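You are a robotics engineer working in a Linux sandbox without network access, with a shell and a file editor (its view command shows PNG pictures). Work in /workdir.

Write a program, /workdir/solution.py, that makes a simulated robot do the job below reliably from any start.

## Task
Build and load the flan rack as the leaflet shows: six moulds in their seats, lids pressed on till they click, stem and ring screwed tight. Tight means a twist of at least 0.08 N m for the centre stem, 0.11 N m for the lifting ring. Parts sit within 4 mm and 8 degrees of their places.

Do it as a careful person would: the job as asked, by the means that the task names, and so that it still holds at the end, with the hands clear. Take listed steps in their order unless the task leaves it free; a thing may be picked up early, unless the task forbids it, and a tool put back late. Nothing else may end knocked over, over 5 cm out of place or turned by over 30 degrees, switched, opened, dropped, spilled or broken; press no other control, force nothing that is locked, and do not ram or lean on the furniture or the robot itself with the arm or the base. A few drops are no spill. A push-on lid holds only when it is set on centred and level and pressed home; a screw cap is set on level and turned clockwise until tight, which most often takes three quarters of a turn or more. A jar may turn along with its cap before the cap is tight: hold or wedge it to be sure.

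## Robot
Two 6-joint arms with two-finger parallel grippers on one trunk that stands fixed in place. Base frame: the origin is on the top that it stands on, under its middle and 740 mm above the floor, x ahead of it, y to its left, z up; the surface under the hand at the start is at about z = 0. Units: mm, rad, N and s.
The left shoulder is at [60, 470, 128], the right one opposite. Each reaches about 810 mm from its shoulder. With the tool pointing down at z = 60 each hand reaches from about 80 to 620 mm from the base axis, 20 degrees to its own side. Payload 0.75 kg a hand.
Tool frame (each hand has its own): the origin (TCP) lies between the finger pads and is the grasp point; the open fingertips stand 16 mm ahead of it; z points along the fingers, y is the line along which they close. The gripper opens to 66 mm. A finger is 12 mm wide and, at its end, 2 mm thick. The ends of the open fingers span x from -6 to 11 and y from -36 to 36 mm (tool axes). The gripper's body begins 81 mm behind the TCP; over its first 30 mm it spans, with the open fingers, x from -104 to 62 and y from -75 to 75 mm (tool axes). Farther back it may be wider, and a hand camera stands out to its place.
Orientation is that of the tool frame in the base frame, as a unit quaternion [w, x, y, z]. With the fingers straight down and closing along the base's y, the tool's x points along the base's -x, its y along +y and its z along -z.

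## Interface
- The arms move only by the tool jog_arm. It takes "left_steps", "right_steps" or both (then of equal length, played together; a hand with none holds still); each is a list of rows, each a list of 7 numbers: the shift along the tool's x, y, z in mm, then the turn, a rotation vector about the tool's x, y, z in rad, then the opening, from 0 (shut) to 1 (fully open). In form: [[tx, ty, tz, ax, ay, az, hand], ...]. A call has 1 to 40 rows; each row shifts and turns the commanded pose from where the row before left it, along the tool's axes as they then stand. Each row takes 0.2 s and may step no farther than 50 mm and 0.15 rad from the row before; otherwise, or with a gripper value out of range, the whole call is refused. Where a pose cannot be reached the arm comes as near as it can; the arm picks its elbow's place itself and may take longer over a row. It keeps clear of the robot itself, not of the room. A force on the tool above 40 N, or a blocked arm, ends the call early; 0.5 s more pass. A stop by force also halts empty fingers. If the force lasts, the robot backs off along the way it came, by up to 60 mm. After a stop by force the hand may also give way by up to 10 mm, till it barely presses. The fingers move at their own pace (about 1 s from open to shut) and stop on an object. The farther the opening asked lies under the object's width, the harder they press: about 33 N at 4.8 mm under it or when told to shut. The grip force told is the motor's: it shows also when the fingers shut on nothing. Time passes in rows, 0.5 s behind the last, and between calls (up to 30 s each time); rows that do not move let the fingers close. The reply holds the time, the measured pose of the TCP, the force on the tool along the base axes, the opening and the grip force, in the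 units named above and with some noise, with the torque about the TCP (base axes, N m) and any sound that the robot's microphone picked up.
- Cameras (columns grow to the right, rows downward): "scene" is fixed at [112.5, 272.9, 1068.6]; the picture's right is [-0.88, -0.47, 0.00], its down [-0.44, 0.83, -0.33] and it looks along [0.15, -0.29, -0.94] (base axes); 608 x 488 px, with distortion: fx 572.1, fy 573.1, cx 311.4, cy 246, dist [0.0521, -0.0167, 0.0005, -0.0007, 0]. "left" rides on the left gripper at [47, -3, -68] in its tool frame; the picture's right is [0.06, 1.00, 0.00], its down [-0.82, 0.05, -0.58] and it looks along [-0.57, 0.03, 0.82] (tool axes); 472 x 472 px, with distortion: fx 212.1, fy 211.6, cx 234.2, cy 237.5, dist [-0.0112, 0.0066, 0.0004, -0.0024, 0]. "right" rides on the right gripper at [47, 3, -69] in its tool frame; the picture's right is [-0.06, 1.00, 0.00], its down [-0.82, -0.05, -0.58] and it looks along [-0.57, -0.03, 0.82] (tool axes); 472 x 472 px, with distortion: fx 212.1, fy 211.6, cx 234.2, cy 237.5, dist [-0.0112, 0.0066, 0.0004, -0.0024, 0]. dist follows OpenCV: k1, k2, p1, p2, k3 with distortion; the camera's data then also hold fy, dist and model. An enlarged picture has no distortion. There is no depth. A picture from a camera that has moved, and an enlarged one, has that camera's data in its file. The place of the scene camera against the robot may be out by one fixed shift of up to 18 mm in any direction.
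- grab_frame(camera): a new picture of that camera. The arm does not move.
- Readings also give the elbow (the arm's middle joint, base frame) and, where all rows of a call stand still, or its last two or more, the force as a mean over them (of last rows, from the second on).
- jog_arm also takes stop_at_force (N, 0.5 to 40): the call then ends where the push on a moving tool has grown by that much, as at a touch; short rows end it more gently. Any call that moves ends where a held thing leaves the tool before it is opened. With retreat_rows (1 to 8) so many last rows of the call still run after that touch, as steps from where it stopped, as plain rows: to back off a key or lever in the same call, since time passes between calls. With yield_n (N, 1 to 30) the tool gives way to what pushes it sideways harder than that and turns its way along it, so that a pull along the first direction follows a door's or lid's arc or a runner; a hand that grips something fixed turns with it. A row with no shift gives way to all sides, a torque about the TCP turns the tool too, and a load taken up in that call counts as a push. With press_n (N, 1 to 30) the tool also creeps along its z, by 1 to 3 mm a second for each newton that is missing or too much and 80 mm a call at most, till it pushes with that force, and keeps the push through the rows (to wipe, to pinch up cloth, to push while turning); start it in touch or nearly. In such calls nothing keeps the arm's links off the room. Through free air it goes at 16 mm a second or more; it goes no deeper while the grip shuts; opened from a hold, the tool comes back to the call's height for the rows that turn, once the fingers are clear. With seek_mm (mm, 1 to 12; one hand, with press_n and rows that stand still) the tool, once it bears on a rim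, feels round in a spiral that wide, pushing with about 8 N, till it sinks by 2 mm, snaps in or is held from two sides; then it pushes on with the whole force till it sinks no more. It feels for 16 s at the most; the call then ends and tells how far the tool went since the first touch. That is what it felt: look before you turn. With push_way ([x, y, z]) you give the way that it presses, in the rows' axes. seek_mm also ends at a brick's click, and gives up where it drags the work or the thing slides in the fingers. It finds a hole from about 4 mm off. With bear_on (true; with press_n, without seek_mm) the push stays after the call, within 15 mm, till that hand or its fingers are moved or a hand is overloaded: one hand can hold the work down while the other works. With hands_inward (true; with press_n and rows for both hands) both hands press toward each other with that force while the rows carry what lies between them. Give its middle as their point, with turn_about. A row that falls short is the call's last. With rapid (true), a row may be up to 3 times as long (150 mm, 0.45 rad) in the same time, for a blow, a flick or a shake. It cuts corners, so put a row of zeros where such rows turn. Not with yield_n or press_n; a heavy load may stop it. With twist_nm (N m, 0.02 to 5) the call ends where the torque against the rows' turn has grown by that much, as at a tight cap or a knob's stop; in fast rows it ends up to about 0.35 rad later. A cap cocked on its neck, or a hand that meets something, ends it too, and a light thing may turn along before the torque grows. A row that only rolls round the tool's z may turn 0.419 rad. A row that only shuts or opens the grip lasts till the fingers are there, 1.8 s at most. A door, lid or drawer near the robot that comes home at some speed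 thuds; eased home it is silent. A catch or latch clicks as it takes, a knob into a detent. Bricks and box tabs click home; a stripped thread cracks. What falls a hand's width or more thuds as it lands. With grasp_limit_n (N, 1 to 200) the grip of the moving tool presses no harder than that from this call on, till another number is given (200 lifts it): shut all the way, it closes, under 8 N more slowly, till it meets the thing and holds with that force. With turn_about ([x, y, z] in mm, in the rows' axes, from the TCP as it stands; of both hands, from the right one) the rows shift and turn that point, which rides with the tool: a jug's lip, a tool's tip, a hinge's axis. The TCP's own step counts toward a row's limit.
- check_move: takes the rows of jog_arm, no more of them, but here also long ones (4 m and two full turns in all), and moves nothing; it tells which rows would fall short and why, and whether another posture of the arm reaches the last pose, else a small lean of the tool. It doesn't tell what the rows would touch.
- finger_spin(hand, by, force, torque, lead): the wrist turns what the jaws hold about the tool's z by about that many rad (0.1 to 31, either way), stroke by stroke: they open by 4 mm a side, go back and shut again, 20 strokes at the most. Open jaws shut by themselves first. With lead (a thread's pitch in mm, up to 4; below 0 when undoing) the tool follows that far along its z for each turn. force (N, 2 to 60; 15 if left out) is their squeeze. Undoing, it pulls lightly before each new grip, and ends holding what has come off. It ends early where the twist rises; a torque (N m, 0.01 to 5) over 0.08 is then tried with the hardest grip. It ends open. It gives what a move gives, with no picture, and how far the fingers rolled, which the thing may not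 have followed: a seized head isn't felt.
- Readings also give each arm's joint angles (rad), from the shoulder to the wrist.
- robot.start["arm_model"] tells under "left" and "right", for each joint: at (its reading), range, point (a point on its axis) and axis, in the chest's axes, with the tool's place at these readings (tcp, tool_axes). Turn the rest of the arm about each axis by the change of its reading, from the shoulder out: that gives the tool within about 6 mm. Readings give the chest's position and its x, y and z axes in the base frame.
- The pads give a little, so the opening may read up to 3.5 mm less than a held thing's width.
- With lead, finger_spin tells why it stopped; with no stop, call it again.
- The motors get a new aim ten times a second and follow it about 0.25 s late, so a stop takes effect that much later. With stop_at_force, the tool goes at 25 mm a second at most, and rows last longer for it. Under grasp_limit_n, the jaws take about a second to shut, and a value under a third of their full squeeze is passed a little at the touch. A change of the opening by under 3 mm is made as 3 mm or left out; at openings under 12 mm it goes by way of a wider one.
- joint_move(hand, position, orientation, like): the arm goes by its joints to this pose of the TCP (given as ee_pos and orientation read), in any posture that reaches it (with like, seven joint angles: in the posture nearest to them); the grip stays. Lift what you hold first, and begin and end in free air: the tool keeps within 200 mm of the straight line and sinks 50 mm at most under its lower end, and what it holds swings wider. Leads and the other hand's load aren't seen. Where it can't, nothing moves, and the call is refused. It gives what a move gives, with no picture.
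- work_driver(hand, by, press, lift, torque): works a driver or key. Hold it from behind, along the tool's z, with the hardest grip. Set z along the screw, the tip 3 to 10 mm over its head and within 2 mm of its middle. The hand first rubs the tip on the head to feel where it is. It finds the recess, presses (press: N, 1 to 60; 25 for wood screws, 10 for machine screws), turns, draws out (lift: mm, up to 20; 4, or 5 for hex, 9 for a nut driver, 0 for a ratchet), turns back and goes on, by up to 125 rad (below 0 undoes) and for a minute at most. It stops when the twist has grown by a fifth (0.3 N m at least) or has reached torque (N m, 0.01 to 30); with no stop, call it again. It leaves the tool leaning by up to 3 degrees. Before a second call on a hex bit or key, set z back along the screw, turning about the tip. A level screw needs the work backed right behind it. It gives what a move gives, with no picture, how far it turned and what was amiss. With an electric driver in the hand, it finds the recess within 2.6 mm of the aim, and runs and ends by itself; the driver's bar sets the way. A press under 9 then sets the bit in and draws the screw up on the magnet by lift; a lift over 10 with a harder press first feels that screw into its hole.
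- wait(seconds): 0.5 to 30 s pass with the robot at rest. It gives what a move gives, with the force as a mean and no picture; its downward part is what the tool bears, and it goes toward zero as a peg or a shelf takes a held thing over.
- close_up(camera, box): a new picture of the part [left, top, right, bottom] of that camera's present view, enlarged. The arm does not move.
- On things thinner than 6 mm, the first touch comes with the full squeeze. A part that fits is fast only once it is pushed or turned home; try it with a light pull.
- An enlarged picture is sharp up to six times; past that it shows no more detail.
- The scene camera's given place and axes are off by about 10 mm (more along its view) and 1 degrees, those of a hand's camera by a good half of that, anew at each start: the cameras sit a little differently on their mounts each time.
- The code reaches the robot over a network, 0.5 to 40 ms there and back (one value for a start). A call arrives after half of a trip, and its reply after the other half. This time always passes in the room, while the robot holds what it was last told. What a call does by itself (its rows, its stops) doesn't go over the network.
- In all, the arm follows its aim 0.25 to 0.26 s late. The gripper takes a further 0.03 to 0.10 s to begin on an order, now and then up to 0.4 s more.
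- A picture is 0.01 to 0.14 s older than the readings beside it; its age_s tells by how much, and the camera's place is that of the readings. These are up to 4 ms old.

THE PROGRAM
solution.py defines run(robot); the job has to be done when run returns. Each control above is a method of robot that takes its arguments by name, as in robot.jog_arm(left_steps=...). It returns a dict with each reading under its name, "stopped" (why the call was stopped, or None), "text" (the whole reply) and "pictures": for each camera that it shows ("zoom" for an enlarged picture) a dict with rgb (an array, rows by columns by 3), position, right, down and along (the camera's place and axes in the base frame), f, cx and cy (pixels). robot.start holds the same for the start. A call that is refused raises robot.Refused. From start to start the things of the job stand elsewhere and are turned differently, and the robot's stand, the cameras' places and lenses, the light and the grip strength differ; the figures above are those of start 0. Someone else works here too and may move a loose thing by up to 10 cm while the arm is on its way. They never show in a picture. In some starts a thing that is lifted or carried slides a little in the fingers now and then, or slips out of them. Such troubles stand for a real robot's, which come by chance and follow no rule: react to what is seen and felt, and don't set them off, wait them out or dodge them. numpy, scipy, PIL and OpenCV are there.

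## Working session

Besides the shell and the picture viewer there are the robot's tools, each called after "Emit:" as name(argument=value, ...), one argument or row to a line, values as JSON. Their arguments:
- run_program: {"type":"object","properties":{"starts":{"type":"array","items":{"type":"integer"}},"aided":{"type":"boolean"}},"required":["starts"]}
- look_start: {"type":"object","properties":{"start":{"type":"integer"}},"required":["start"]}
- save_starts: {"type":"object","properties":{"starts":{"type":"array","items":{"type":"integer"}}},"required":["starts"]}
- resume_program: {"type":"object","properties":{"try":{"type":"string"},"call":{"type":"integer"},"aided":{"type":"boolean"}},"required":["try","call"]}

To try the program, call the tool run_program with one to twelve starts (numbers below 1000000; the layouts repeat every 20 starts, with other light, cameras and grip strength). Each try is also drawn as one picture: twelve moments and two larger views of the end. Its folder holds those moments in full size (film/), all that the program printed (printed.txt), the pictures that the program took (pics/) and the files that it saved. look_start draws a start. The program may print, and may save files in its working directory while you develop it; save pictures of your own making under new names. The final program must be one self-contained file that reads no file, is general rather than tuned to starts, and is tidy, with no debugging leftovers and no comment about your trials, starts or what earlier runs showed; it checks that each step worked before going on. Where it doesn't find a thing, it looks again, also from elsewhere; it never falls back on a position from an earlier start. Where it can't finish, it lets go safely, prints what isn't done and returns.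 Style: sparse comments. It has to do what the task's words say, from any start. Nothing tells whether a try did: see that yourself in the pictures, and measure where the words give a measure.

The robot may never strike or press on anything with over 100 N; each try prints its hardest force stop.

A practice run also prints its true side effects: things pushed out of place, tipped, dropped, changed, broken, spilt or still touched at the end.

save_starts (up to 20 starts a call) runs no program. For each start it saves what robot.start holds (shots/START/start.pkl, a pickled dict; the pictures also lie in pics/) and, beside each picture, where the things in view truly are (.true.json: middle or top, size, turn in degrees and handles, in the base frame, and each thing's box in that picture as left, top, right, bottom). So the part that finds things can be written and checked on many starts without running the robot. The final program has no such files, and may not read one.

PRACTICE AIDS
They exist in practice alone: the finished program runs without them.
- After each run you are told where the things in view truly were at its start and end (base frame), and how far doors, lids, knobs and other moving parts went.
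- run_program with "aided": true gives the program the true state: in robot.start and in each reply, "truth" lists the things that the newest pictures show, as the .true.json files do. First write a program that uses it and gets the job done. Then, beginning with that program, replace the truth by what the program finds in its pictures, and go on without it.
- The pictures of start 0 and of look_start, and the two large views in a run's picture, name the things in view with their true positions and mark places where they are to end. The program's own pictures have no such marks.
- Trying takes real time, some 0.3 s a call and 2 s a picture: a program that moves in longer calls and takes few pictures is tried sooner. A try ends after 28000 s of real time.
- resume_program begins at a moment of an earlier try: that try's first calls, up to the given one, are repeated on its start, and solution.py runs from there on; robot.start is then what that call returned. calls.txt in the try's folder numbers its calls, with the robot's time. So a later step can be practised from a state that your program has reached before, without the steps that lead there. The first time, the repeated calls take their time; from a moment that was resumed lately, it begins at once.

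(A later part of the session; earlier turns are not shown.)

```bash
cd /workdir; cat src/h_cell.py; cat src/i_eyes.py
```

```text
# ---------------------------------------------------------------- the table

class Thing:
    """A part, placed relative to what carries it: the table (None), another thing or an arm."""

    def __init__(self, shape, pose):
        self.shape, self.carrier, self.local, self.home = shape, None, pose, pose

    @property
    def pose(self):
        return self.carrier.pose @ self.local if self.carrier else self.local

    @pose.setter
    def pose(self, pose):
        local = self.carrier.pose.inv @ pose if self.carrier else pose
        self.local = Pose(local.p, rot(rotvec(local.R)))

    @property
    def cloud(self):
        return self.pose(self.shape.cloud)

    def hand_to(self, carrier):
        pose = self.pose
        self.carrier = carrier
        self.pose = pose


def block(xs, ys, zs):
    return np.array(list(itertools.product(xs, ys, zs)), float)


def solid(points):
    hull = ConvexHull(points)
    return points[hull.vertices], np.unique(hull.equations.round(2), axis=0)


def post(x, y, radius, height):
    return [radius * heading(a) + [x, y, z] for a in np.linspace(0, TURN, 16) for z in np.arange(height, 0, -15)]


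HAND = [solid(block((-24, 32), (-75, 75), (-110, -76))), solid(block((-40, 32), (-30, 30), (-240, -87))),
        solid(block((20, 63), (-12, 12), (-96, -70))),
        solid(np.array([(x, y, z) for x, z in ((-113, -99), (-98, -96), (-38, -116), (-38, -137), (-85, -142),
                                                 (-117, -120)) for y in (-25, 25)], float))]
FIXTURES = np.array(post(0, 0, 25, 400) + post(0, 0, 55, 40) + post(60, 470, 115, 25) + post(60, -470, 115, 25)
                    + post(60, 470, 75, 150) + post(60, -470, 75, 150))


class Table:
    """What stands where, and how a hand gets about without touching it."""

    def __init__(self):
        self.things = []
        self.fixtures = FIXTURES

    def fence(self):
        """Keeps the hands off the leaflet and the bin, which stand just behind the parts."""
        back = max(thing.cloud[:, 0].max() for thing in self.things if thing.pose.p[1] > -230) + 14
        leaflet = [(back + 0.33 * z, y, z) for z in range(0, 300, 15) for y in range(-235, 236, 15)]
        bin_wall = [(back + x, y, z) for x, z in ((0, 35), (0, 65), (30, 75)) for y in range(250, 600, 15)]
        self.fixtures = np.vstack([FIXTURES, leaflet, bin_wall])

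    def loose(self, shape):
        return [thing for thing in self.things if thing.shape is shape and not thing.carrier]

    def carried(self, support):
        return [thing for thing in self.things if thing.carrier is support]

    def gauge(self, arm, opening=None, ignore=(), floor=TRAY_TOP, load=True):
        """A function that tells how much room the hand and its load would have at a pose."""
        cloud = np.vstack([self.fixtures] + [thing.cloud for thing in self.things
                                             if thing is not arm.held and thing not in ignore])
        solids = HAND + [solid(side) for side in Fingers(arm.opening if opening is None else opening).sides]
        if arm.held and load:
            solids = solids + [solid(arm.held.local(arm.held.shape.cloud))]
        corners = np.vstack([points for points, _ in solids])
        boxes = [(points.min(0) - 30, points.max(0) + 30, faces) for points, faces in solids]

        def room(pose):
            local = pose.inv(cloud[np.abs(cloud - pose.p).max(1) < 260])
            gap = min(30, pose(corners)[:, 2].min() - floor)
            for low, high, faces in boxes:
                near = local[((local > low) & (local < high)).all(1)]
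                if len(near):
                    gap = min(gap, (near @ faces[:, :3].T + faces[:, 3]).max(1).min())
            return gap

        return room

    def travel(self, arm, goal):
        """Goes to a pose by the lowest and straightest way that has room."""
        room, start = self.gauge(arm), arm.pose
        ends = [(start.p, room(start)), (goal.p, room(goal))]
        aside = np.cross(UP, heading(bearing(goal.p - start.p)))
        low = max(start.p[2], goal.p[2])
        routes = [[goal]]
        for height, detour in sorted(itertools.product((0, 25, 50, 80, 110, 150), (0, -70, 70, -140, 140)),
                                     key=lambda option: option[0] + abs(option[1])):
            route = [pose + (low + height - pose.p[2]) * UP for pose in (start, goal)]
            if detour:
                half = rot(rotvec(goal.R @ start.R.T) / 2) @ start.R
                route.insert(1, Pose((route[0].p + route[1].p) / 2 + detour * aside, half))
            route = [pose for pose in route if min(norm(pose.p - start.p), norm(pose.p - goal.p)) > 1]
            routes.append([within_reach(arm, pose) for pose in route] + [goal])
        best, spare = None, -12
        for route in routes:
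            way = arm.plan(route)
            if way is None:
                continue
            least = 0
            for a, b in zip([arm.q] + way, way):
                for pose in (arm.chain.true(q)[0] for q in np.linspace(a, b, 4)[1:]):
                    need = min(18, *(gap - 1.5 + 0.25 * norm(pose.p - p) for p, gap in ends))
                    least = min(least, room(pose) - need)
                if least <= spare:
                    break
            if least > spare:
                best, spare = way, least
            if spare == 0:
                break
        arm.move(best)

    def shade(self, view, *but):
        """The same view, knowing what the other things hide."""
        view = copy.copy(view)
        view.blockers = view.blockers + [(thing.shape, thing.pose) for thing in self.things if thing not in but and any(
            thing.cloud[:, 2].max() > other.pose.p[2] + 6 and apart(thing.pose.p, other.pose.p) < 150 for other in but)]
        return view


def within_reach(arm, pose):
    """The pose, leaned away from the shoulder as far as it takes to reach it."""
    axis = np.cross(heading(bearing(pose.p - arm.chain.shoulder)), UP)
    for lean in np.arange(0, 45, 4) * DEG:
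        leaned = Pose(pose.p, rot(axis * lean) @ pose.R)
        if arm.chain.reach(leaned) is not None:
            return leaned
    return pose


def effort(arm, *poses):
    """A cost for working at these poses: turning the wrist far, or a stretched or twisted arm."""
    angles = [arm.chain.reach(pose) for pose in poses]
    if any(q is None for q in angles):
        return np.inf
    q, spare = angles[0], min(map(arm.chain.spare, angles))
    return 1.2 * abs(q[5] - arm.q[5]) + 300 * max(0.4 - spare, 0) ** 2 + 2 * abs(q[3])


# ---------------------------------------------------------------- keeping track of things

# For each part: the height at which the pads take it, its width there, and the opening to come with.
GRIPS = {BASE: (23.5, 5.6, 24), UPPER: (15.5, 22, 42), MOULD: (34, 52, 66), LID: (16, 14, 36),
         PILLAR: (57, 14, 36), STEM: (60, 14, 34), SLEEVE: (24, 18.4, 38), RING: (4, 22, 56)}
# Places of the tool (x, y, lean) from which each arm's side of the table is searched.
SURVEY = {"left": ((240, 170, 0), (380, 210, 8), (380, 420, 8), (230, 400, 0)),
          "right": ((110, -190, 0), (250, -170, 0), (350, -130, 22), (370, -360, 22), (240, -390, 0))}
STOCK = {"left": {MOULD: 6, PILLAR: 3}, "right": {UPPER: 1, LID: 6, STEM: 1, SLEEVE: 1, RING: 1}}


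def crowding(gap):
    return 0.1 * (18 - min(gap, 18)) ** 2


def tipping(thing, angle):
    """How far a thing may be tilted from what is believed: a slender one that stands, hardly at all."""
    return 0.025 if thing.shape in (PILLAR, STEM, BASE) and thing.pose.tilt < 0.1 else angle


class Watcher(Table):
    base = upper = None

    @property
    def tier(self):
        return self.upper or self.base

    def refit(self, thing, view, spread, least=0.25):
        """Updates a standing thing from a picture; False if it isn't there."""
        riders = [(LID, mould.local @ lid.local, self.shade(view, lid))
                  for mould in self.carried(thing) for lid in self.carried(mould) if lid.shape is LID]
        shape, guess, view = thing.shape, thing.pose, self.shade(view, thing)
        cover = doubt(guess, Pose(shape.middle(guess)), spread)
        reach = np.clip(2 * max(spread[:3]) * view.f[0] / norm(shape.middle(guess) - view.pose.p), 8, 36)
        reaches = np.geomspace(reach, 2, 4 + (reach > 16))
        fit = fit_shape(shape, guess, [view], cover, reaches, None, riders)
        if fit.score < 0.36:
            starts = np.random.default_rng(0).multivariate_normal(np.zeros(6), cover, 8)
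            fit = max([fit] + [fit_shape(shape, guess, [view], cover, reaches, guess.moved(x), riders) for x in starts],
                      key=lambda fit: fit.merit)
        log_fit(thing, fit, view)
        if fit.score < least or fit.count < 25:
            return False
        thing.pose = fit.pose
        return True

    def refit_held(self, arm):
        """Updates how the held part sits in the fingers; False if it isn't seen there."""
        thing = arm.held
        shape, guess, view = thing.shape, thing.pose, self.shade(arm.look(thing.cloud), thing)
        pads = arm.pose @ Pose(PAD)
        firm = doubt(guess, pads, [1, 0.3, 1, 0.01, 0.025, 0.02])
        slid = doubt(guess, pads, [4, 0.5, 5, 0.02, 0.15, 0.05]) + doubt(guess, guess, [0, 0, 0, 0, 0, 0.2])
        fits = [fit_shape(shape, guess, [view], firm, (6, 3, 2)), fit_shape(shape, guess, [view], slid, (24, 12, 6, 3, 2))]
        if max(fit.score for fit in fits) < 0.36:
            starts = np.random.default_rng(0).multivariate_normal(np.zeros(6), 2 * slid, 24)
            fits += [fit_shape(shape, guess, [view], 4 * slid, (24, 12, 6, 3, 2), guess.moved(x)) for x in starts]
        fit = max(fits, key=lambda fit: fit.merit + 0.03 * (fit is fits[0]))
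        log_held(arm, fit, view)
        if fit.score > 0.22:
            thing.pose = fit.pose
        return fit.score > 0.22

    @staticmethod
    def holds(arm, thing):
        return abs(arm.opening - GRIPS[thing.shape][1] + 1.5) < 4

    def check_held(self, arm):
        if not self.holds(arm, arm.held) or not self.refit_held(arm):
            raise Trouble(f"the {arm.held.shape.name} slipped")

    def move_rack(self, pose):
        """Puts the whole rack where its top tier has that pose."""
        self.base.pose = pose @ self.upper.local.inv if self.upper else pose

    def sees_rack(self, view, slack=2.5):
        """Updates the whole rack from a picture of its top tier."""
        tier, local = self.tier, self.tier.local
        if not self.refit(tier, view, [slack, slack, 1.5, 0.012, 0.012, slack / 100]):
            return False
        pose, tier.local = tier.pose, local
        self.move_rack(pose)
        return True

    def check_rack(self, view):
        if not self.sees_rack(view):
            raise Trouble("the rack is not where it was")

    def find_rack(self, arm):
        """Looks at the rack from above, and for it if it has been moved."""
        tier, was, deck = self.tier, self.tier.pose, DECK[self.tier.shape]

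        def likeness(pose):
            self.move_rack(pose)
            return quick_score(tier.shape, pose, self.shade(view, tier))

        for turn in (0, 1, -1):
            view = self.inspect(arm, tier, turn)
            if self.sees_rack(view):
                return view
            view = arm.look()
            poses = [level([*plate.p[:2], was.p[2]], was.yaw + yaw) for plate in find_plates(view, was.p[2] + deck)
                     if apart(plate.p, was.p) < 125 for yaw in np.arange(-56, 60, 8) * DEG]
            if poses:
                self.move_rack(max(poses, key=likeness))
                if self.sees_rack(view, 5):
                    return self.inspect(arm, tier, turn)
            self.move_rack(was)
        raise Trouble("the rack is not to be seen")

    def inspect(self, arm, thing, turn=0.0):
        """A picture of a thing from above, out of the way of everything."""
        target, room = thing.shape.middle(thing.pose), self.gauge(arm)
        out = bearing(target - arm.chain.shoulder) + turn
        height = max(180, target[2] + 130)

        def spot(yaw, lean):
            poses = (arm.viewpoint(target, out + yaw * DEG, lean * DEG, distance, (0 if arm.held else 10) * DEG)
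                     for distance in range(170, 500, 15))
            return next((pose for pose in poses if pose.p[2] > height), Pose())

        def cost(way):
            pose = spot(*way)
            if not 70 < pose.p[0] < 380:
                return np.inf
            return effort(arm, pose) + crowding(room(pose) - 8) + 0.04 * abs(way[0]) + 0.2 * abs(way[1] - 8)

        self.travel(arm, spot(*min(itertools.product((0, -30, 30, -70, 70, -110, 110), (8, -8, 16, 24, 34, 44)), key=cost)))
        return arm.look(thing.cloud)

    def missing(self, arm, shape):
        return STOCK[arm.side][shape] - sum(thing.shape is shape for thing in self.things)

    def survey(self, arm, fallen=False):
        """Finds all loose parts on this arm's side anew."""
        stock, views = STOCK[arm.side], []
        centre = (300, np.sign(arm.chain.shoulder[1]) * 250)
        arm.grip = FULL_OPENING
        for shift, yaw in (((0, 0, 0), 0), ((-25, 70, 0), 30), ((-25, -70, 0), -30)):
            for x, y, lean in SURVEY[arm.side]:
                self.travel(arm, within_reach(arm, Pose([x, y, 215], pointing(yaw * DEG, lean * DEG)) + shift))
                views += [arm.zoom(box) for box in ((0, 0, 256, 256), (215, 0, 471, 256))]
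            if not yaw:
                self.things = [thing for thing in self.things if thing.carrier or thing.shape not in stock]
            for shape in stock:
                if self.missing(arm, shape):
                    taken = [(thing.shape, thing.pose) for thing in self.things]
                    for fit in detect(shape, views, centre, (280, 300), self.missing(arm, shape) + 3, taken, fallen or yaw):
                        self.confirm(arm, Thing(shape, fit.pose), fit.merit)
            if not any(self.missing(arm, shape) for shape in stock):
                return
        raise Trouble("not to be found: " + ", ".join(shape.name for shape in stock if self.missing(arm, shape)))

    def confirm(self, arm, thing, merit):
        """Adds a find to the things, a doubtful one only after a closer look."""
        if merit > 0.12 and self.missing(arm, thing.shape):
            tip = tipping(thing, 0.18)
            if merit > 0.42 or self.refit(thing, self.inspect(arm, thing), [5, 5, 3, tip, tip, 0.15], 0.33):
                if not any(overlap(thing.shape, thing.pose, other.shape, other.pose) for other in self.loose(thing.shape)):
                    self.things.append(thing)
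```

```bash
cd /workdir; cat src/a_base.py src/c_parts.py src/d_see.py; cat harness.py; cat sm.sh lg.sh; cat dev.py
```

```text
"""Builds and loads the flan rack, guided by the two hand cameras."""
import copy
import itertools

import cv2
import numpy as np
from scipy.optimize import least_squares
from scipy.spatial import ConvexHull
from scipy.spatial.transform import Rotation

cv2.setNumThreads(1)
UP = np.array([0.0, 0.0, 1.0])
DEG = np.pi / 180
TURN = 2 * np.pi
norm = np.linalg.norm


class Trouble(Exception):
    """A step did not work."""


class Lost(Trouble):
    def __init__(self, thing):
        super().__init__(f"the {thing.shape.name} is not where it was")
        self.thing = thing


# ---------------------------------------------------------------- geometry

def unit(v):
    return v / (norm(v, axis=-1, keepdims=True) + 1e-12)


def skew(v):
    return np.array([[0, -v[2], v[1]], [v[2], 0, -v[0]], [-v[1], v[0], 0]])


def rot(v):
    return cv2.Rodrigues(np.array(v, float))[0]


def rotvec(R):
    return Rotation.from_matrix(R).as_rotvec()


def swing(a, b):
    """The shortest rotation that takes direction a to direction b."""
    axis = np.cross(a, b)
    return rot(unit(axis) * np.arctan2(norm(axis), np.dot(a, b)))


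def wrap(angle, period=TURN):
    return (angle + period / 2) % period - period / 2


def heading(angle):
    return np.array([np.cos(angle), np.sin(angle), 0.0])


def bearing(v):
    return np.arctan2(v[1], v[0])


def apart(a, b):
    return np.hypot(a[0] - b[0], a[1] - b[1])


class Pose:
    def __init__(self, p=(0, 0, 0), R=None):
        self.p = np.array(p, float)
        self.R = np.eye(3) if R is None else R

    def __matmul__(self, other):
        return Pose(self.p + self.R @ other.p, self.R @ other.R)

    def __call__(self, points):
        return np.asarray(points, float) @ self.R.T + self.p

    def __add__(self, shift):
        return Pose(self.p + shift, self.R)

    @property
    def inv(self):
        return Pose(-self.R.T @ self.p, self.R.T)

    @property
    def axis(self):
        return self.R[:, 2]

    @property
    def tilt(self):
        return np.arccos(np.clip(self.R[2, 2], -1, 1))

    @property
    def yaw(self):
        return np.arctan2(self.R[1, 0] - self.R[0, 1], self.R[0, 0] + self.R[1, 1])

    def moved(self, x):
        return Pose(self.p + x[:3], rot(x[3:]) @ self.R)

    def minus(self, other):
        return np.r_[self.p - other.p, rotvec(self.R @ other.R.T)]


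def level(p, yaw=0.0):
    return Pose(p, rot(UP * yaw))


def thirds(radius, phase=0.0):
    return [radius * heading(phase + k * TURN / 3) for k in range(3)]


def is_blue(c):
    return c[..., 2] - 0.6 * c[..., 0] - 0.4 * c[..., 1] > 0.06 * (c.sum(-1) + 30)


def is_red(c):
    return c[..., 0] - c[..., 1] > np.maximum(35, 3 * (c[..., 1] - c[..., 2]))


def is_metal(c):
    return (np.ptp(c, axis=-1) < 0.33 * c.max(-1)) & (c.max(-1) > 65)


def is_black(c):
    return (c.max(-1) < 85) & (np.ptp(c, axis=-1) < 22)


def is_brass(c):
    return (c[..., 2] < 0.5 * c[..., 1]) & (c[..., 1] > 0.62 * c[..., 0])


def seat_bodies(z):
    return [(c[:2], [(25.5, z), (25.5, z + 5), (23.3, z + 5), (22.1, z + 3.8), (22.1, z)]) for c in SEATS]


PEGS, SEATS = thirds(69.0), thirds(47.0, np.pi / 3)
AXIS = (0, 0)
TRAY_TOP = 8.0
BASE = Shape("footed rack",
             [(AXIS, [(0, 9.8), (80.9, 9.8), (80.9, 16), (0, 16)]),
              (AXIS, [(2.8, 16), (2.8, 27), (1.8, 28), (0, 28)])]
             + [(c[:2], [(3.5, 16), (3.5, 28.9), (2.4, 30), (0, 30)]) for c in PEGS] + seat_bodies(16),
             colour=is_blue)
UPPER = Shape("upper rack",
              [(AXIS, [(5.9, 0), (80.9, 0), (80.9, 4), (11, 4), (11, 24), (5.9, 24), (5.9, 0)])]
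              + [(c[:2], [(4.5, 4), (4.5, 0)]) for c in PEGS] + seat_bodies(4),
              colour=is_blue)
MOULD = Shape("mould", [(AXIS, [(0, 0), (19.8, 0), (20.8, 1), (20.8, 6), (26, 32), (26, 40), (23, 40), (23, 32),
                                (18, 5.2), (0, 5.2)])], colour=is_metal)
LID = Shape("lid", [(AXIS, [(0, 0), (28.7, 0), (28.7, 8), (6.9, 8), (6.9, 20), (5.5, 21.4), (0, 21.4)])],
            colour=is_red)
PILLAR = Shape("pillar", [(AXIS, [(0, 0), (7, 0), (7, 68), (3.5, 68), (3.5, 75.9), (2.4, 77), (0, 77)])],
               colour=is_metal)
SLEEVE = Shape("sleeve", [(AXIS, [(0, 0), (9.2, 0), (9.2, 34), (5.8, 34), (5.8, 0)])], colour=is_black)
STEM = Shape("stem", [(AXIS, [(0, 0), (7, 0), (7, 66.8), (5, 68), (5, 126.4), (3, 127.6), (3, 137), (2, 138), (0, 138)])],
             colour=is_metal)
RING = Shape("ring", [(AXIS, [(4.2, 0), (11, 0), (11, 15), (9.2, 16.2), (0, 16.2)])], loop=(31.3, 17.1, 2.8),
             colour=is_brass)
DECK = {BASE: 16, UPPER: 4}  # the height of each rack's top face


# ---------------------------------------------------------------- pictures

class View:
    """A picture, with the camera's pose in the frame in which things are sought."""

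    def __init__(self, picture, pose=None):
        self.rgb = np.asarray(picture["rgb"], np.float32)
        self.size = np.array(self.rgb.shape[1::-1])
        self.f = np.array([picture["f"], picture.get("fy", picture["f"])], float)
        self.c = np.array([picture["cx"], picture["cy"]], float)
        self.dist = np.array(picture.get("dist", np.zeros(5)), float)
        axes = np.array([picture[k] for k in ("right", "down", "along")], float).T
        self.told = Pose(picture["position"], Rotation.from_matrix(axes).as_matrix())
        self.pose = pose or self.told
        self.blockers, self.field = [], None

    def warp(self, u):
        x, y = u[..., 0], u[..., 1]
        k1, k2, p1, p2, k3 = self.dist
        r = np.minimum(x * x + y * y, 4)
        return np.stack([x * k + 2 * p1 * x * y + p2 * (r + 2 * x * x),
                         y * k + p1 * (r + 2 * y * y) + 2 * p2 * x * y], -1)

    def project(self, points):
        q = (points - self.pose.p) @ self.pose.R
        u = np.clip(q[..., :2] / np.maximum(q[..., 2:], 1e-3), -3, 3)
        return self.warp(u) * self.f + self.c

    def ray(self, pixels):
        warped = (np.asarray(pixels, float) - self.c) / self.f
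        u = warped.copy()
        for _ in range(5):
            u += warped - self.warp(u)
        return unit(np.concatenate([u, np.ones_like(u[..., :1])], -1) @ self.pose.R.T)

    def at_height(self, pixels, z):
        ray = self.ray(pixels)
        return self.pose.p + ray * (z - self.pose.p[2]) / np.minimum(ray[..., 2:], -1e-3)

    def colours(self, points):
        return sample(self.rgb, self.project(points)[None])[0]

    def inside(self, pixels, margin=3):
        return ((pixels > margin) & (pixels < self.size - 1 - margin)).all(-1)

    def shows(self, points):
        seen = self.inside(self.project(points))
        for shape, pose in self.blockers:
            if seen.any():
                back = pose.inv
                seen[seen] = ~shape.hides(back(points[seen]), back(self.pose.p))
        return seen


def sample(image, pixels):
    x, y = (pixels[..., k].astype(np.float32) for k in range(2))
    return cv2.remap(image, x, y, cv2.INTER_LINEAR, borderMode=cv2.BORDER_REPLICATE)


def outline(shape, pose, view, spacing, pivot=None):
    """The shape's visible edge points with their pixels, normals and pixel motion per pose change."""
    eye, pivot = pose.inv(view.pose.p), pivot or pose
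    scale = view.f[0] / norm(eye - UP * shape.height / 2)
    pitch = max(spacing / scale, (shape.radius + shape.height / 2) / 30)
    points, tangents = shape.edges(eye, pitch)
    points, tangents = pose(points), tangents @ pose.R.T
    seen = view.shows(points)
    points, tangents = points[seen], tangents[seen]
    pixels = view.project(points)
    shift = np.stack([view.project(points + 0.01 * e) - pixels for e in np.eye(3)], -1) / 0.01
    along = unit(np.einsum("nij,nj->ni", shift, tangents))
    motion = np.concatenate([shift, np.cross((points - pivot.p)[:, None], shift)], -1)
    return points, pixels, along[:, ::-1] * [1, -1], motion


def steps_across(view, pixels, normals, reach, colour=None, count=5):
    """The strongest colour steps across each edge point: their offsets and weights."""
    s = np.arange(-np.ceil(reach) - 3, np.ceil(reach) + 3.01, 0.5)
    line = pixels[:, None] + s[:, None] * normals[:, None]
    along = normals[:, None, ::-1] * [1, -1]
    values = sum(sample(view.rgb, line + k * along) for k in (-2, -1, 0, 1, 2)) / 5
    values = cv2.GaussianBlur(values, (5, 1), 1.0)
    slope = norm(values[:, 3:] - values[:, :-3], axis=2)
    a, b, c = slope[:, 1:-3], slope[:, 2:-2], slope[:, 3:-1]
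    offset = s[2:-5] + 0.75 + 0.25 * np.clip((a - c) / (a - 2 * b + c - 1e-6), -1, 1)
    weight = np.where((b > a) & (b >= c), b ** 2 / (b ** 2 + 10 ** 2) * (0.7 + 0.3 * b / (b + 40)), 0)
    if colour:
        tinted = colour(values)
        weight *= np.where(tinted[:, :-7] | tinted[:, 7:], 1, 0.2)
    best = np.argsort(-weight, axis=1)[:, :count]
    return np.take_along_axis(offset, best, 1), np.take_along_axis(weight, best, 1)


def match(shifts, offsets, weights, width):
    fit = weights / (1 + ((offsets - shifts[:, None]) / width) ** 2) ** 2
    rows, best = np.arange(len(fit)), fit.argmax(1)
    return offsets[rows, best], fit[rows, best]


def settle(x, slopes, offsets, weights, widths, stiffness, pull):
    for width in widths:
        goal, fit = match(slopes @ x, offsets, weights, width)
        gain = slopes.T * fit / (width ** 2 * 2)
        x = np.linalg.solve(gain @ slopes + stiffness, gain @ goal + pull)
    return x


class Fit:
    def __init__(self, pose, score=0.0, count=0):
        self.pose, self.score, self.count = pose, score, count
        self.merit = score * count / (count + 30)


def doubt(pose, frame, spread):
    """The covariance of a pose that may slide along and turn about the axes of a frame."""
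    lever = np.block([[frame.R, -skew(pose.p - frame.p) @ frame.R], [np.zeros((3, 3)), frame.R]])
    return lever * np.square(spread) @ lever.T


def fit_shape(shape, guess, views, spread, reaches, start=None, riders=()):
    """Fits a shape's edges to pictures.

    spread: how far off the guess may be, in mm and rad. riders: (shape, local pose, view) of what moves with it.
    """
    spread = np.asarray(spread, float)
    stiffness = np.diag(spread ** -2.0) if spread.ndim == 1 else np.linalg.inv(spread)
    pose = start or guess
    for reach in reaches:
        rows = []
        for part, local, view in [(shape, Pose(), view) for view in views] + list(riders):
            _, pixels, normals, motion = outline(part, pose @ local, view, 5, pose)
            if len(pixels):
                offsets, weights = steps_across(view, pixels, normals, reach, part.colour)
                rows.append((np.einsum("ni,nij->nj", normals, motion), offsets, weights))
        if sum(len(row[0]) for row in rows) < 12:
            return Fit(pose)
        slopes, offsets, weights = (np.vstack(part) for part in zip(*rows))
        pull = stiffness @ guess.minus(pose)
        widths = [reach / 2, reach / 3, reach / 4, 0.8, 0.7, 0.7]
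        starts = [np.zeros(6)]
        if reach > 2:
            blur = np.linalg.inv(slopes.T @ slopes / len(slopes) / (reach / 4) ** 2 + stiffness)
            trials = np.random.default_rng(0).standard_normal((200, 6)) @ np.linalg.cholesky(blur).T
            few = slice(None, None, 1 + len(slopes) // 150)
            miss = offsets[few] - (trials @ slopes[few].T)[..., None]
            merit = (weights[few] / (1 + (miss / (reach / 5)) ** 2)).max(2).sum(1)
            starts += list(trials[np.argsort(-merit)[:5]])
        ends = [settle(x, slopes, offsets, weights, widths[k > 0:], stiffness, pull) for k, x in enumerate(starts)]
        merits = [match(slopes @ x, offsets, weights, 1.2)[1].sum() - 0.5 * x @ stiffness @ x + pull @ x for x in ends]
        x = ends[int(np.argmax(merits))]
        pose = pose.moved(x)
    fit = match(slopes @ x, offsets, weights, 1.5)[1]
    return Fit(pose, fit.mean(), len(fit))
import sys; sys.path.insert(0,'/workdir')
import core, pickle, time, traceback, os, copy
from core import *
np.set_printoptions(precision=1,suppress=True,linewidth=200,floatmode='fixed')
LOG=open('log.txt','w',buffering=1);N=[0];T=[0]
def log(*a): print(f'{N[0]:4d}',*a,file=LOG)
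class Spy:
    def __init__(s,r): s._r=r;s.start=r.start;s.Refused=r.Refused
    def __getattr__(s,n):
        f=getattr(s._r,n)
        def g(**k):
            N[0]+=1;r=f(**k)
            if 't' in r:T[0]=r['t']
            if n not in('grab_frame','close_up'):
                h=k.get('hand') or ('left' if 'left_steps' in k else 'right')
                extra=[l for l in r['text'].split('\n') if not l.startswith(('t:','left_','right_','chest','left joints','right joints'))]
                o={a:b for a,b in k.items() if not a.endswith('_steps')}
                if extra or o or r['stopped']: log('  >',n,o,r.get(h+'_ee_pos'),r.get(h+'_ft_force'),r.get(h+'_wrist_torque'),r.get(h+'_opening'),' | '.join(extra)[:400])
            return r
        return g
def ps(p): return f'{p.p} t{p.tilt/DEG:.1f} y{p.yaw/DEG:.0f}'
core.log=log
LAST=[]
_fit=core.fit_shape
def fit_spy(shape,guess,views,*a,**k):
    f=_fit(shape,guess,views,*a,**k);LAST.append((shape,f,views));del LAST[:-4];return f
core.fit_shape=fit_spy
os.makedirs('ov',exist_ok=True)
def draw(thing,view,tag):
    im=view.rgb.astype(np.uint8).copy()
    for q in outline(thing.shape,thing.pose,view,5)[1]: cv2.circle(im,(int(round(q[0]*8)),int(round(q[1]*8))),6,(0,255,0),-1,shift=3)
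    cv2.putText(im,f'{N[0]} {tag} {thing.shape.name}',(5,20),0,.6,(255,0,255),2);cv2.imwrite(f'ov/{N[0]:04d}_{tag}_{thing.shape.name.split()[0]}.jpg',im[...,::-1])
def hook(cls,name,after=None,before=None):
    f=getattr(cls,name)
    def g(s,*a,**k):
        c=before(s,*a,**k) if before else None
        r=f(s,*a,**k)
        if after: after(s,r,c,*a,**k)
        return r
    setattr(cls,name,g)
os.makedirs('vw',exist_ok=True)
def keep(shape,pose,view,tag):
    v=copy.copy(view);v.rgb=cv2.imencode('.png',view.rgb.astype(np.uint8))[1];v.field=None
    with open(f'vw/{N[0]:04d}_{tag}_{shape.name.split()[0]}.pkl','wb') as f:P(f).dump((shape,pose,v))
def log_fit(thing,f,view):
    d=f.pose.minus(thing.pose);log('refit',thing.shape.name,'' if f.score>.33 else 'WEAK',f'{f.score:.2f}/{f.count}',ps(f.pose),'moved',d[:3],d[3:]/DEG);draw(Thing(thing.shape,f.pose),view,'fit');keep(thing.shape,thing.pose,view,'fit')
core.log_fit=log_fit
def log_held(arm,f,view):
    t=arm.held;L=arm.pose.inv@f.pose;d=L.minus(t.local);log('held',t.shape.name,'' if f.score>.36 else 'WEAK','SLID' if norm(L(UP*GRIPS[t.shape][0])-t.local(UP*GRIPS[t.shape][0]))>2.5 or norm(d[3:])>4*DEG else '',f'{f.score:.2f}/{f.count}','pad',L(UP*GRIPS[t.shape][0]),'axis',L.axis[:2]/DEG,'moved',d[:3],d[3:]/DEG,'open',arm.opening);draw(Thing(t.shape,f.pose),view,'held');keep(t.shape,t.pose,view,'held')
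core.log_held=log_held
def a_lower(s,r,c,goal,*a,**k):
    d=s.pose.minus(goal);log('lower',s.side,goal.p,'miss',d[:3],d[3:]/DEG,'trail',s.trail*1000)
hook(Arm,'lift',lambda s,r,c,m,*a,**k:log('lift',s.side,m,'miss',s.pose.p-c-m),lambda s,*a,**k:s.pose.p)
hook(Arm,'lower',a_lower)
hook(Table,'travel',lambda s,r,c,arm,goal,*a,**k:log('travel',arm.side,ps(goal),'miss',arm.pose.p-goal.p,f'room {s.gauge(arm)(arm.pose):.0f} t={T[0]:.0f}'))
hook(Watcher,'survey',lambda s,r,c,arm,*a,**k:log('survey',arm.side,*[f'\n      {t.shape.name} {ps(t.pose)}' for t in s.things if t.shape in STOCK[arm.side] and not t.carrier]))
hook(Chain,'calibrate',lambda s,r,c,*a,**k:log('calib',r[0].p,r[1].sum(),len(r[1]),s.errors*np.r_[[57.3]*9,[1]*6,[57.3]*3]))
D=[]
hook(Arm,'jog',lambda s,r,c,*a,**k:D.append((s.side,s.aim.copy(),s.q.copy(),r[s.side+'_ft_force'],r[s.side+'_wrist_torque'])))
SH={k:v for k,v in vars(core).items() if isinstance(v,Shape)}
class P(pickle.Pickler):
    def persistent_id(s,o):
        if isinstance(o,Spy):return 'robot'
        if isinstance(o,Shape):return [k for k,v in SH.items() if v is o][0]
class U(pickle.Unpickler):
    def persistent_load(s,k): return s.robot if k=='robot' else SH[k]
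def save(job,name):
    job.left.jog([np.zeros(6)])
    with open(f'ck_{name}.pkl','wb') as f:P(f).dump((N[0],job))
    pickle.dump(D,open('d.pkl','wb'));log('CHECKPOINT',name,f't={T[0]:.0f}')
def load(robot,path):
    u=U(open('/workdir/runs/'+path,'rb'));u.robot=Spy(robot);N[0],job=u.load()
    for t in job.things:t.local=Pose(t.local.p,rot(rotvec(t.local.R)))
    return job
def guarded(f):
    def run(robot):
        try:f(robot)
        except Exception:
            e=traceback.format_exc();log(e);print(e.split('\n')[-2])
    return run
NAMES='prepare centre stem moulds lids pillars upper sleeve ring moulds2 lids2'.split()
def play(job,after=None,until=None):
    S=list(zip(NAMES,[f for _,f in job.steps()]))
    for n,f in S[NAMES.index(after)+1 if after else 0:NAMES.index(until)+1 if until else None]:
        f();save(job,n)
    if not until: job.finish();print('DONE')
#!/bin/bash
for d in runs/$1*; do echo "== $d"; grep -E "${2:-CHECK|JIGGLE|STUCK|SLID|Trouble|Error|stopped|crack|thud|TROUBLE|WEAK}" $d/log.txt | grep -Ev 'raise|except' | sed -E 's/([a-z ]*WEAK [0-9./]*) .*/\1/; s/(WEAK 0)\.([0-9]{2})/\1,\2/; s/([0-9]\.[0-9])[0-9]+/\1/g; s/\[ +/[/g; s/ +/ /g; s/CHECKPOINT ([a-z0-9]*) t=/<\1>/; s/> jog_arm.*(heard|stopped)/\1/; s/stopped in row.*torque grew.*/twist/; s/^ ?([0-9]+) (seated|offset|heard: snap)/\2/; s/seated //; s/refit //' | cut -c1-120 | tr '\n' ';' | sed 's/heard: snap;/!/g'; echo; done
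#!/bin/bash
# run from to [grep -v pattern]
awk -v a=$2 -v b=$3 '$1+0>=a && $1+0<=b' runs/$1*/log.txt | grep -Ev "${4:-zzzz}" | sed -E 's/ trail .*//; s/\[ +/[/g; s/ +/ /g; s/footed rack/base/' | cut -c1-${W:-170}
import sys; sys.path.insert(0,'/workdir')
import pickle, json, glob
from core import *
from viz import grid
np.set_printoptions(precision=2,suppress=True,linewidth=200)
def overlay(view,items,scale=2,crop=True,pad=25):
    im=cv2.resize(view.rgb.astype(np.uint8),None,fx=scale,fy=scale,interpolation=cv2.INTER_CUBIC);allp=[]
    for sh,pose in items:
        px=outline(sh,pose,view,4)[1];allp.append(px)
        for q in px: cv2.circle(im,tuple(int(round(v)) for v in (q*scale+(scale-1)/2)),1,(0,255,0),-1)
    if crop and len(np.vstack(allp)):
        a=np.vstack(allp);lo=np.maximum(a.min(0)-pad,0)*scale;hi=(a.max(0)+pad)*scale
        im=im[int(lo[1]):int(hi[1]),int(lo[0]):int(hi[0])]
    return im
def tune(make,g,sets,free,steps=(1.,.5,.25,.1),sp=[1,1,1,.02,.02,.02]):
    g=dict(g)
    def ev(g,keep=False):
        sh=make(g);tot=0
        for s in sets:
            f=fit_shape(sh,s[1],s[0],sp,(2,2));tot+=f.score
            if keep:s[1]=f.pose
        return tot/len(sets)
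    for st in steps:
        for k in free:
            c=[(ev({**g,k:g[k]+d*st}),d) for d in(-2,-1,0,1,2)]
            g[k]=round(g[k]+max(c)[1]*st,2);sc=ev(g,True)
        print(round(sc,3),g)
    return g
def multistart(sh,guess,views,sp=4,n=40,reaches=(12,6,3,2)):
    r=np.random.default_rng(0)
    fs=[fit_shape(sh,guess.moved(np.r_[r.normal(0,sp,3),r.normal(0,.02,3)]),views,[6,6,6,.05,.05,.05],reaches) for k in range(n)]
    return max(fs,key=lambda f:f.score*f.count**.5)
def readq(ch,read,side,view=None):
    q=np.array(read[side+'_joint angles'])[JOINTS]
    return ch.refine(view.told@ch.told_mount.inv if view else reported_pose(read,side),q)
def trueview(C,sn,p):
    v=View(p);ch=C[sn,p['cam']];v.tool=ch.true(readq(ch,p['read'],p['cam'],v))[0];v.pose=v.tool@ch.mount();return v
def rectify(v,origin,ex,ez,xr,zr,s=5,step=10):
    X,Z=np.meshgrid(np.arange(xr[0],xr[1],1/s),np.arange(zr[1],zr[0],-1/s))
    im=sample(v.rgb,v.project(origin+X[...,None]*ex+Z[...,None]*ez));im=(255*(im/255)**.6).astype(np.uint8)
    for x in range(-200,200,step):
        for z in range(-200,200,step):
            if xr[0]<=x<xr[1] and zr[0]<z<=zr[1]: cv2.circle(im,(int((x-xr[0])*s),int((zr[1]-z)*s)),2 if x==0 or z==0 else 1,(255,0,0) if x==0 or z==0 else (0,255,0),-1)
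    return im
from PIL import Image
def loadview(png):
    j=json.load(open(png[:-4]+'.json'));j['rgb']=np.array(Image.open(png).convert('RGB'));return View(j)
def truth(sn):
    T=[]
    for f in glob.glob(f'shots/{sn%20}/pics/*.true.json'):
        for t in json.load(open(f))['things']:
            if all(norm(np.subtract(t['centre'],u['centre']))>3 for u in T):T.append(t)
    return T
def survey(f):
    S=pickle.load(open(f'runs/{f}/survey.pkl','rb'));V={'left':[],'right':[]}
    for h,v in S['views']: v.rgb=v.rgb.astype(np.float32);v.field=None;V[h].append(v)
    T=truth(int(f.split('start')[1]));off=S['rack'].p-[t for t in T if t['name'].startswith('footed')][0]['centre'];off[2]=0
    for t in T:t['p']=t['centre']+off
    return S,V,T
SURV=['007_start0','007_start1','008_start10','008_start18','008_start7','008_start5']
class _U(pickle.Unpickler):
    def persistent_load(s,k):
        import core
        return None if k=='robot' else getattr(core,k)
def loadjob(path): return _U(open('/workdir/runs/'+path,'rb')).load()[1]
def runview(job,png,side=None):
    v=loadview(png);j=json.load(open(png[:-4]+'.json'))
    for arm in ([getattr(job,side)] if side else (job.left,job.right)):
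        ch=copy.copy(arm.chain);ch.errors=np.zeros(18);q=ch.reach(v.told@ch.told_mount.inv,margin=-.2)
        if q is not None:
            v.tool=arm.chain.true(q)[0];v.pose=v.tool@arm.chain.mount();return v
def pics(run,a,b=None):
    return [f for f in sorted(glob.glob(f'runs/{run}/pics/*.png')) if a<=int(f.split('/')[-1].split('_')[0])<=(b or a)]
def saved(run,pat):
    out=[]
    for f in sorted(glob.glob(f'runs/{run}/vw/{pat}*')):
        sh,pose,v=_U(open(f,'rb')).load();v.rgb=cv2.imdecode(v.rgb,1).astype(np.float32);v.name=f.split('/')[-1];out.append((sh,pose,v))
    return out
```

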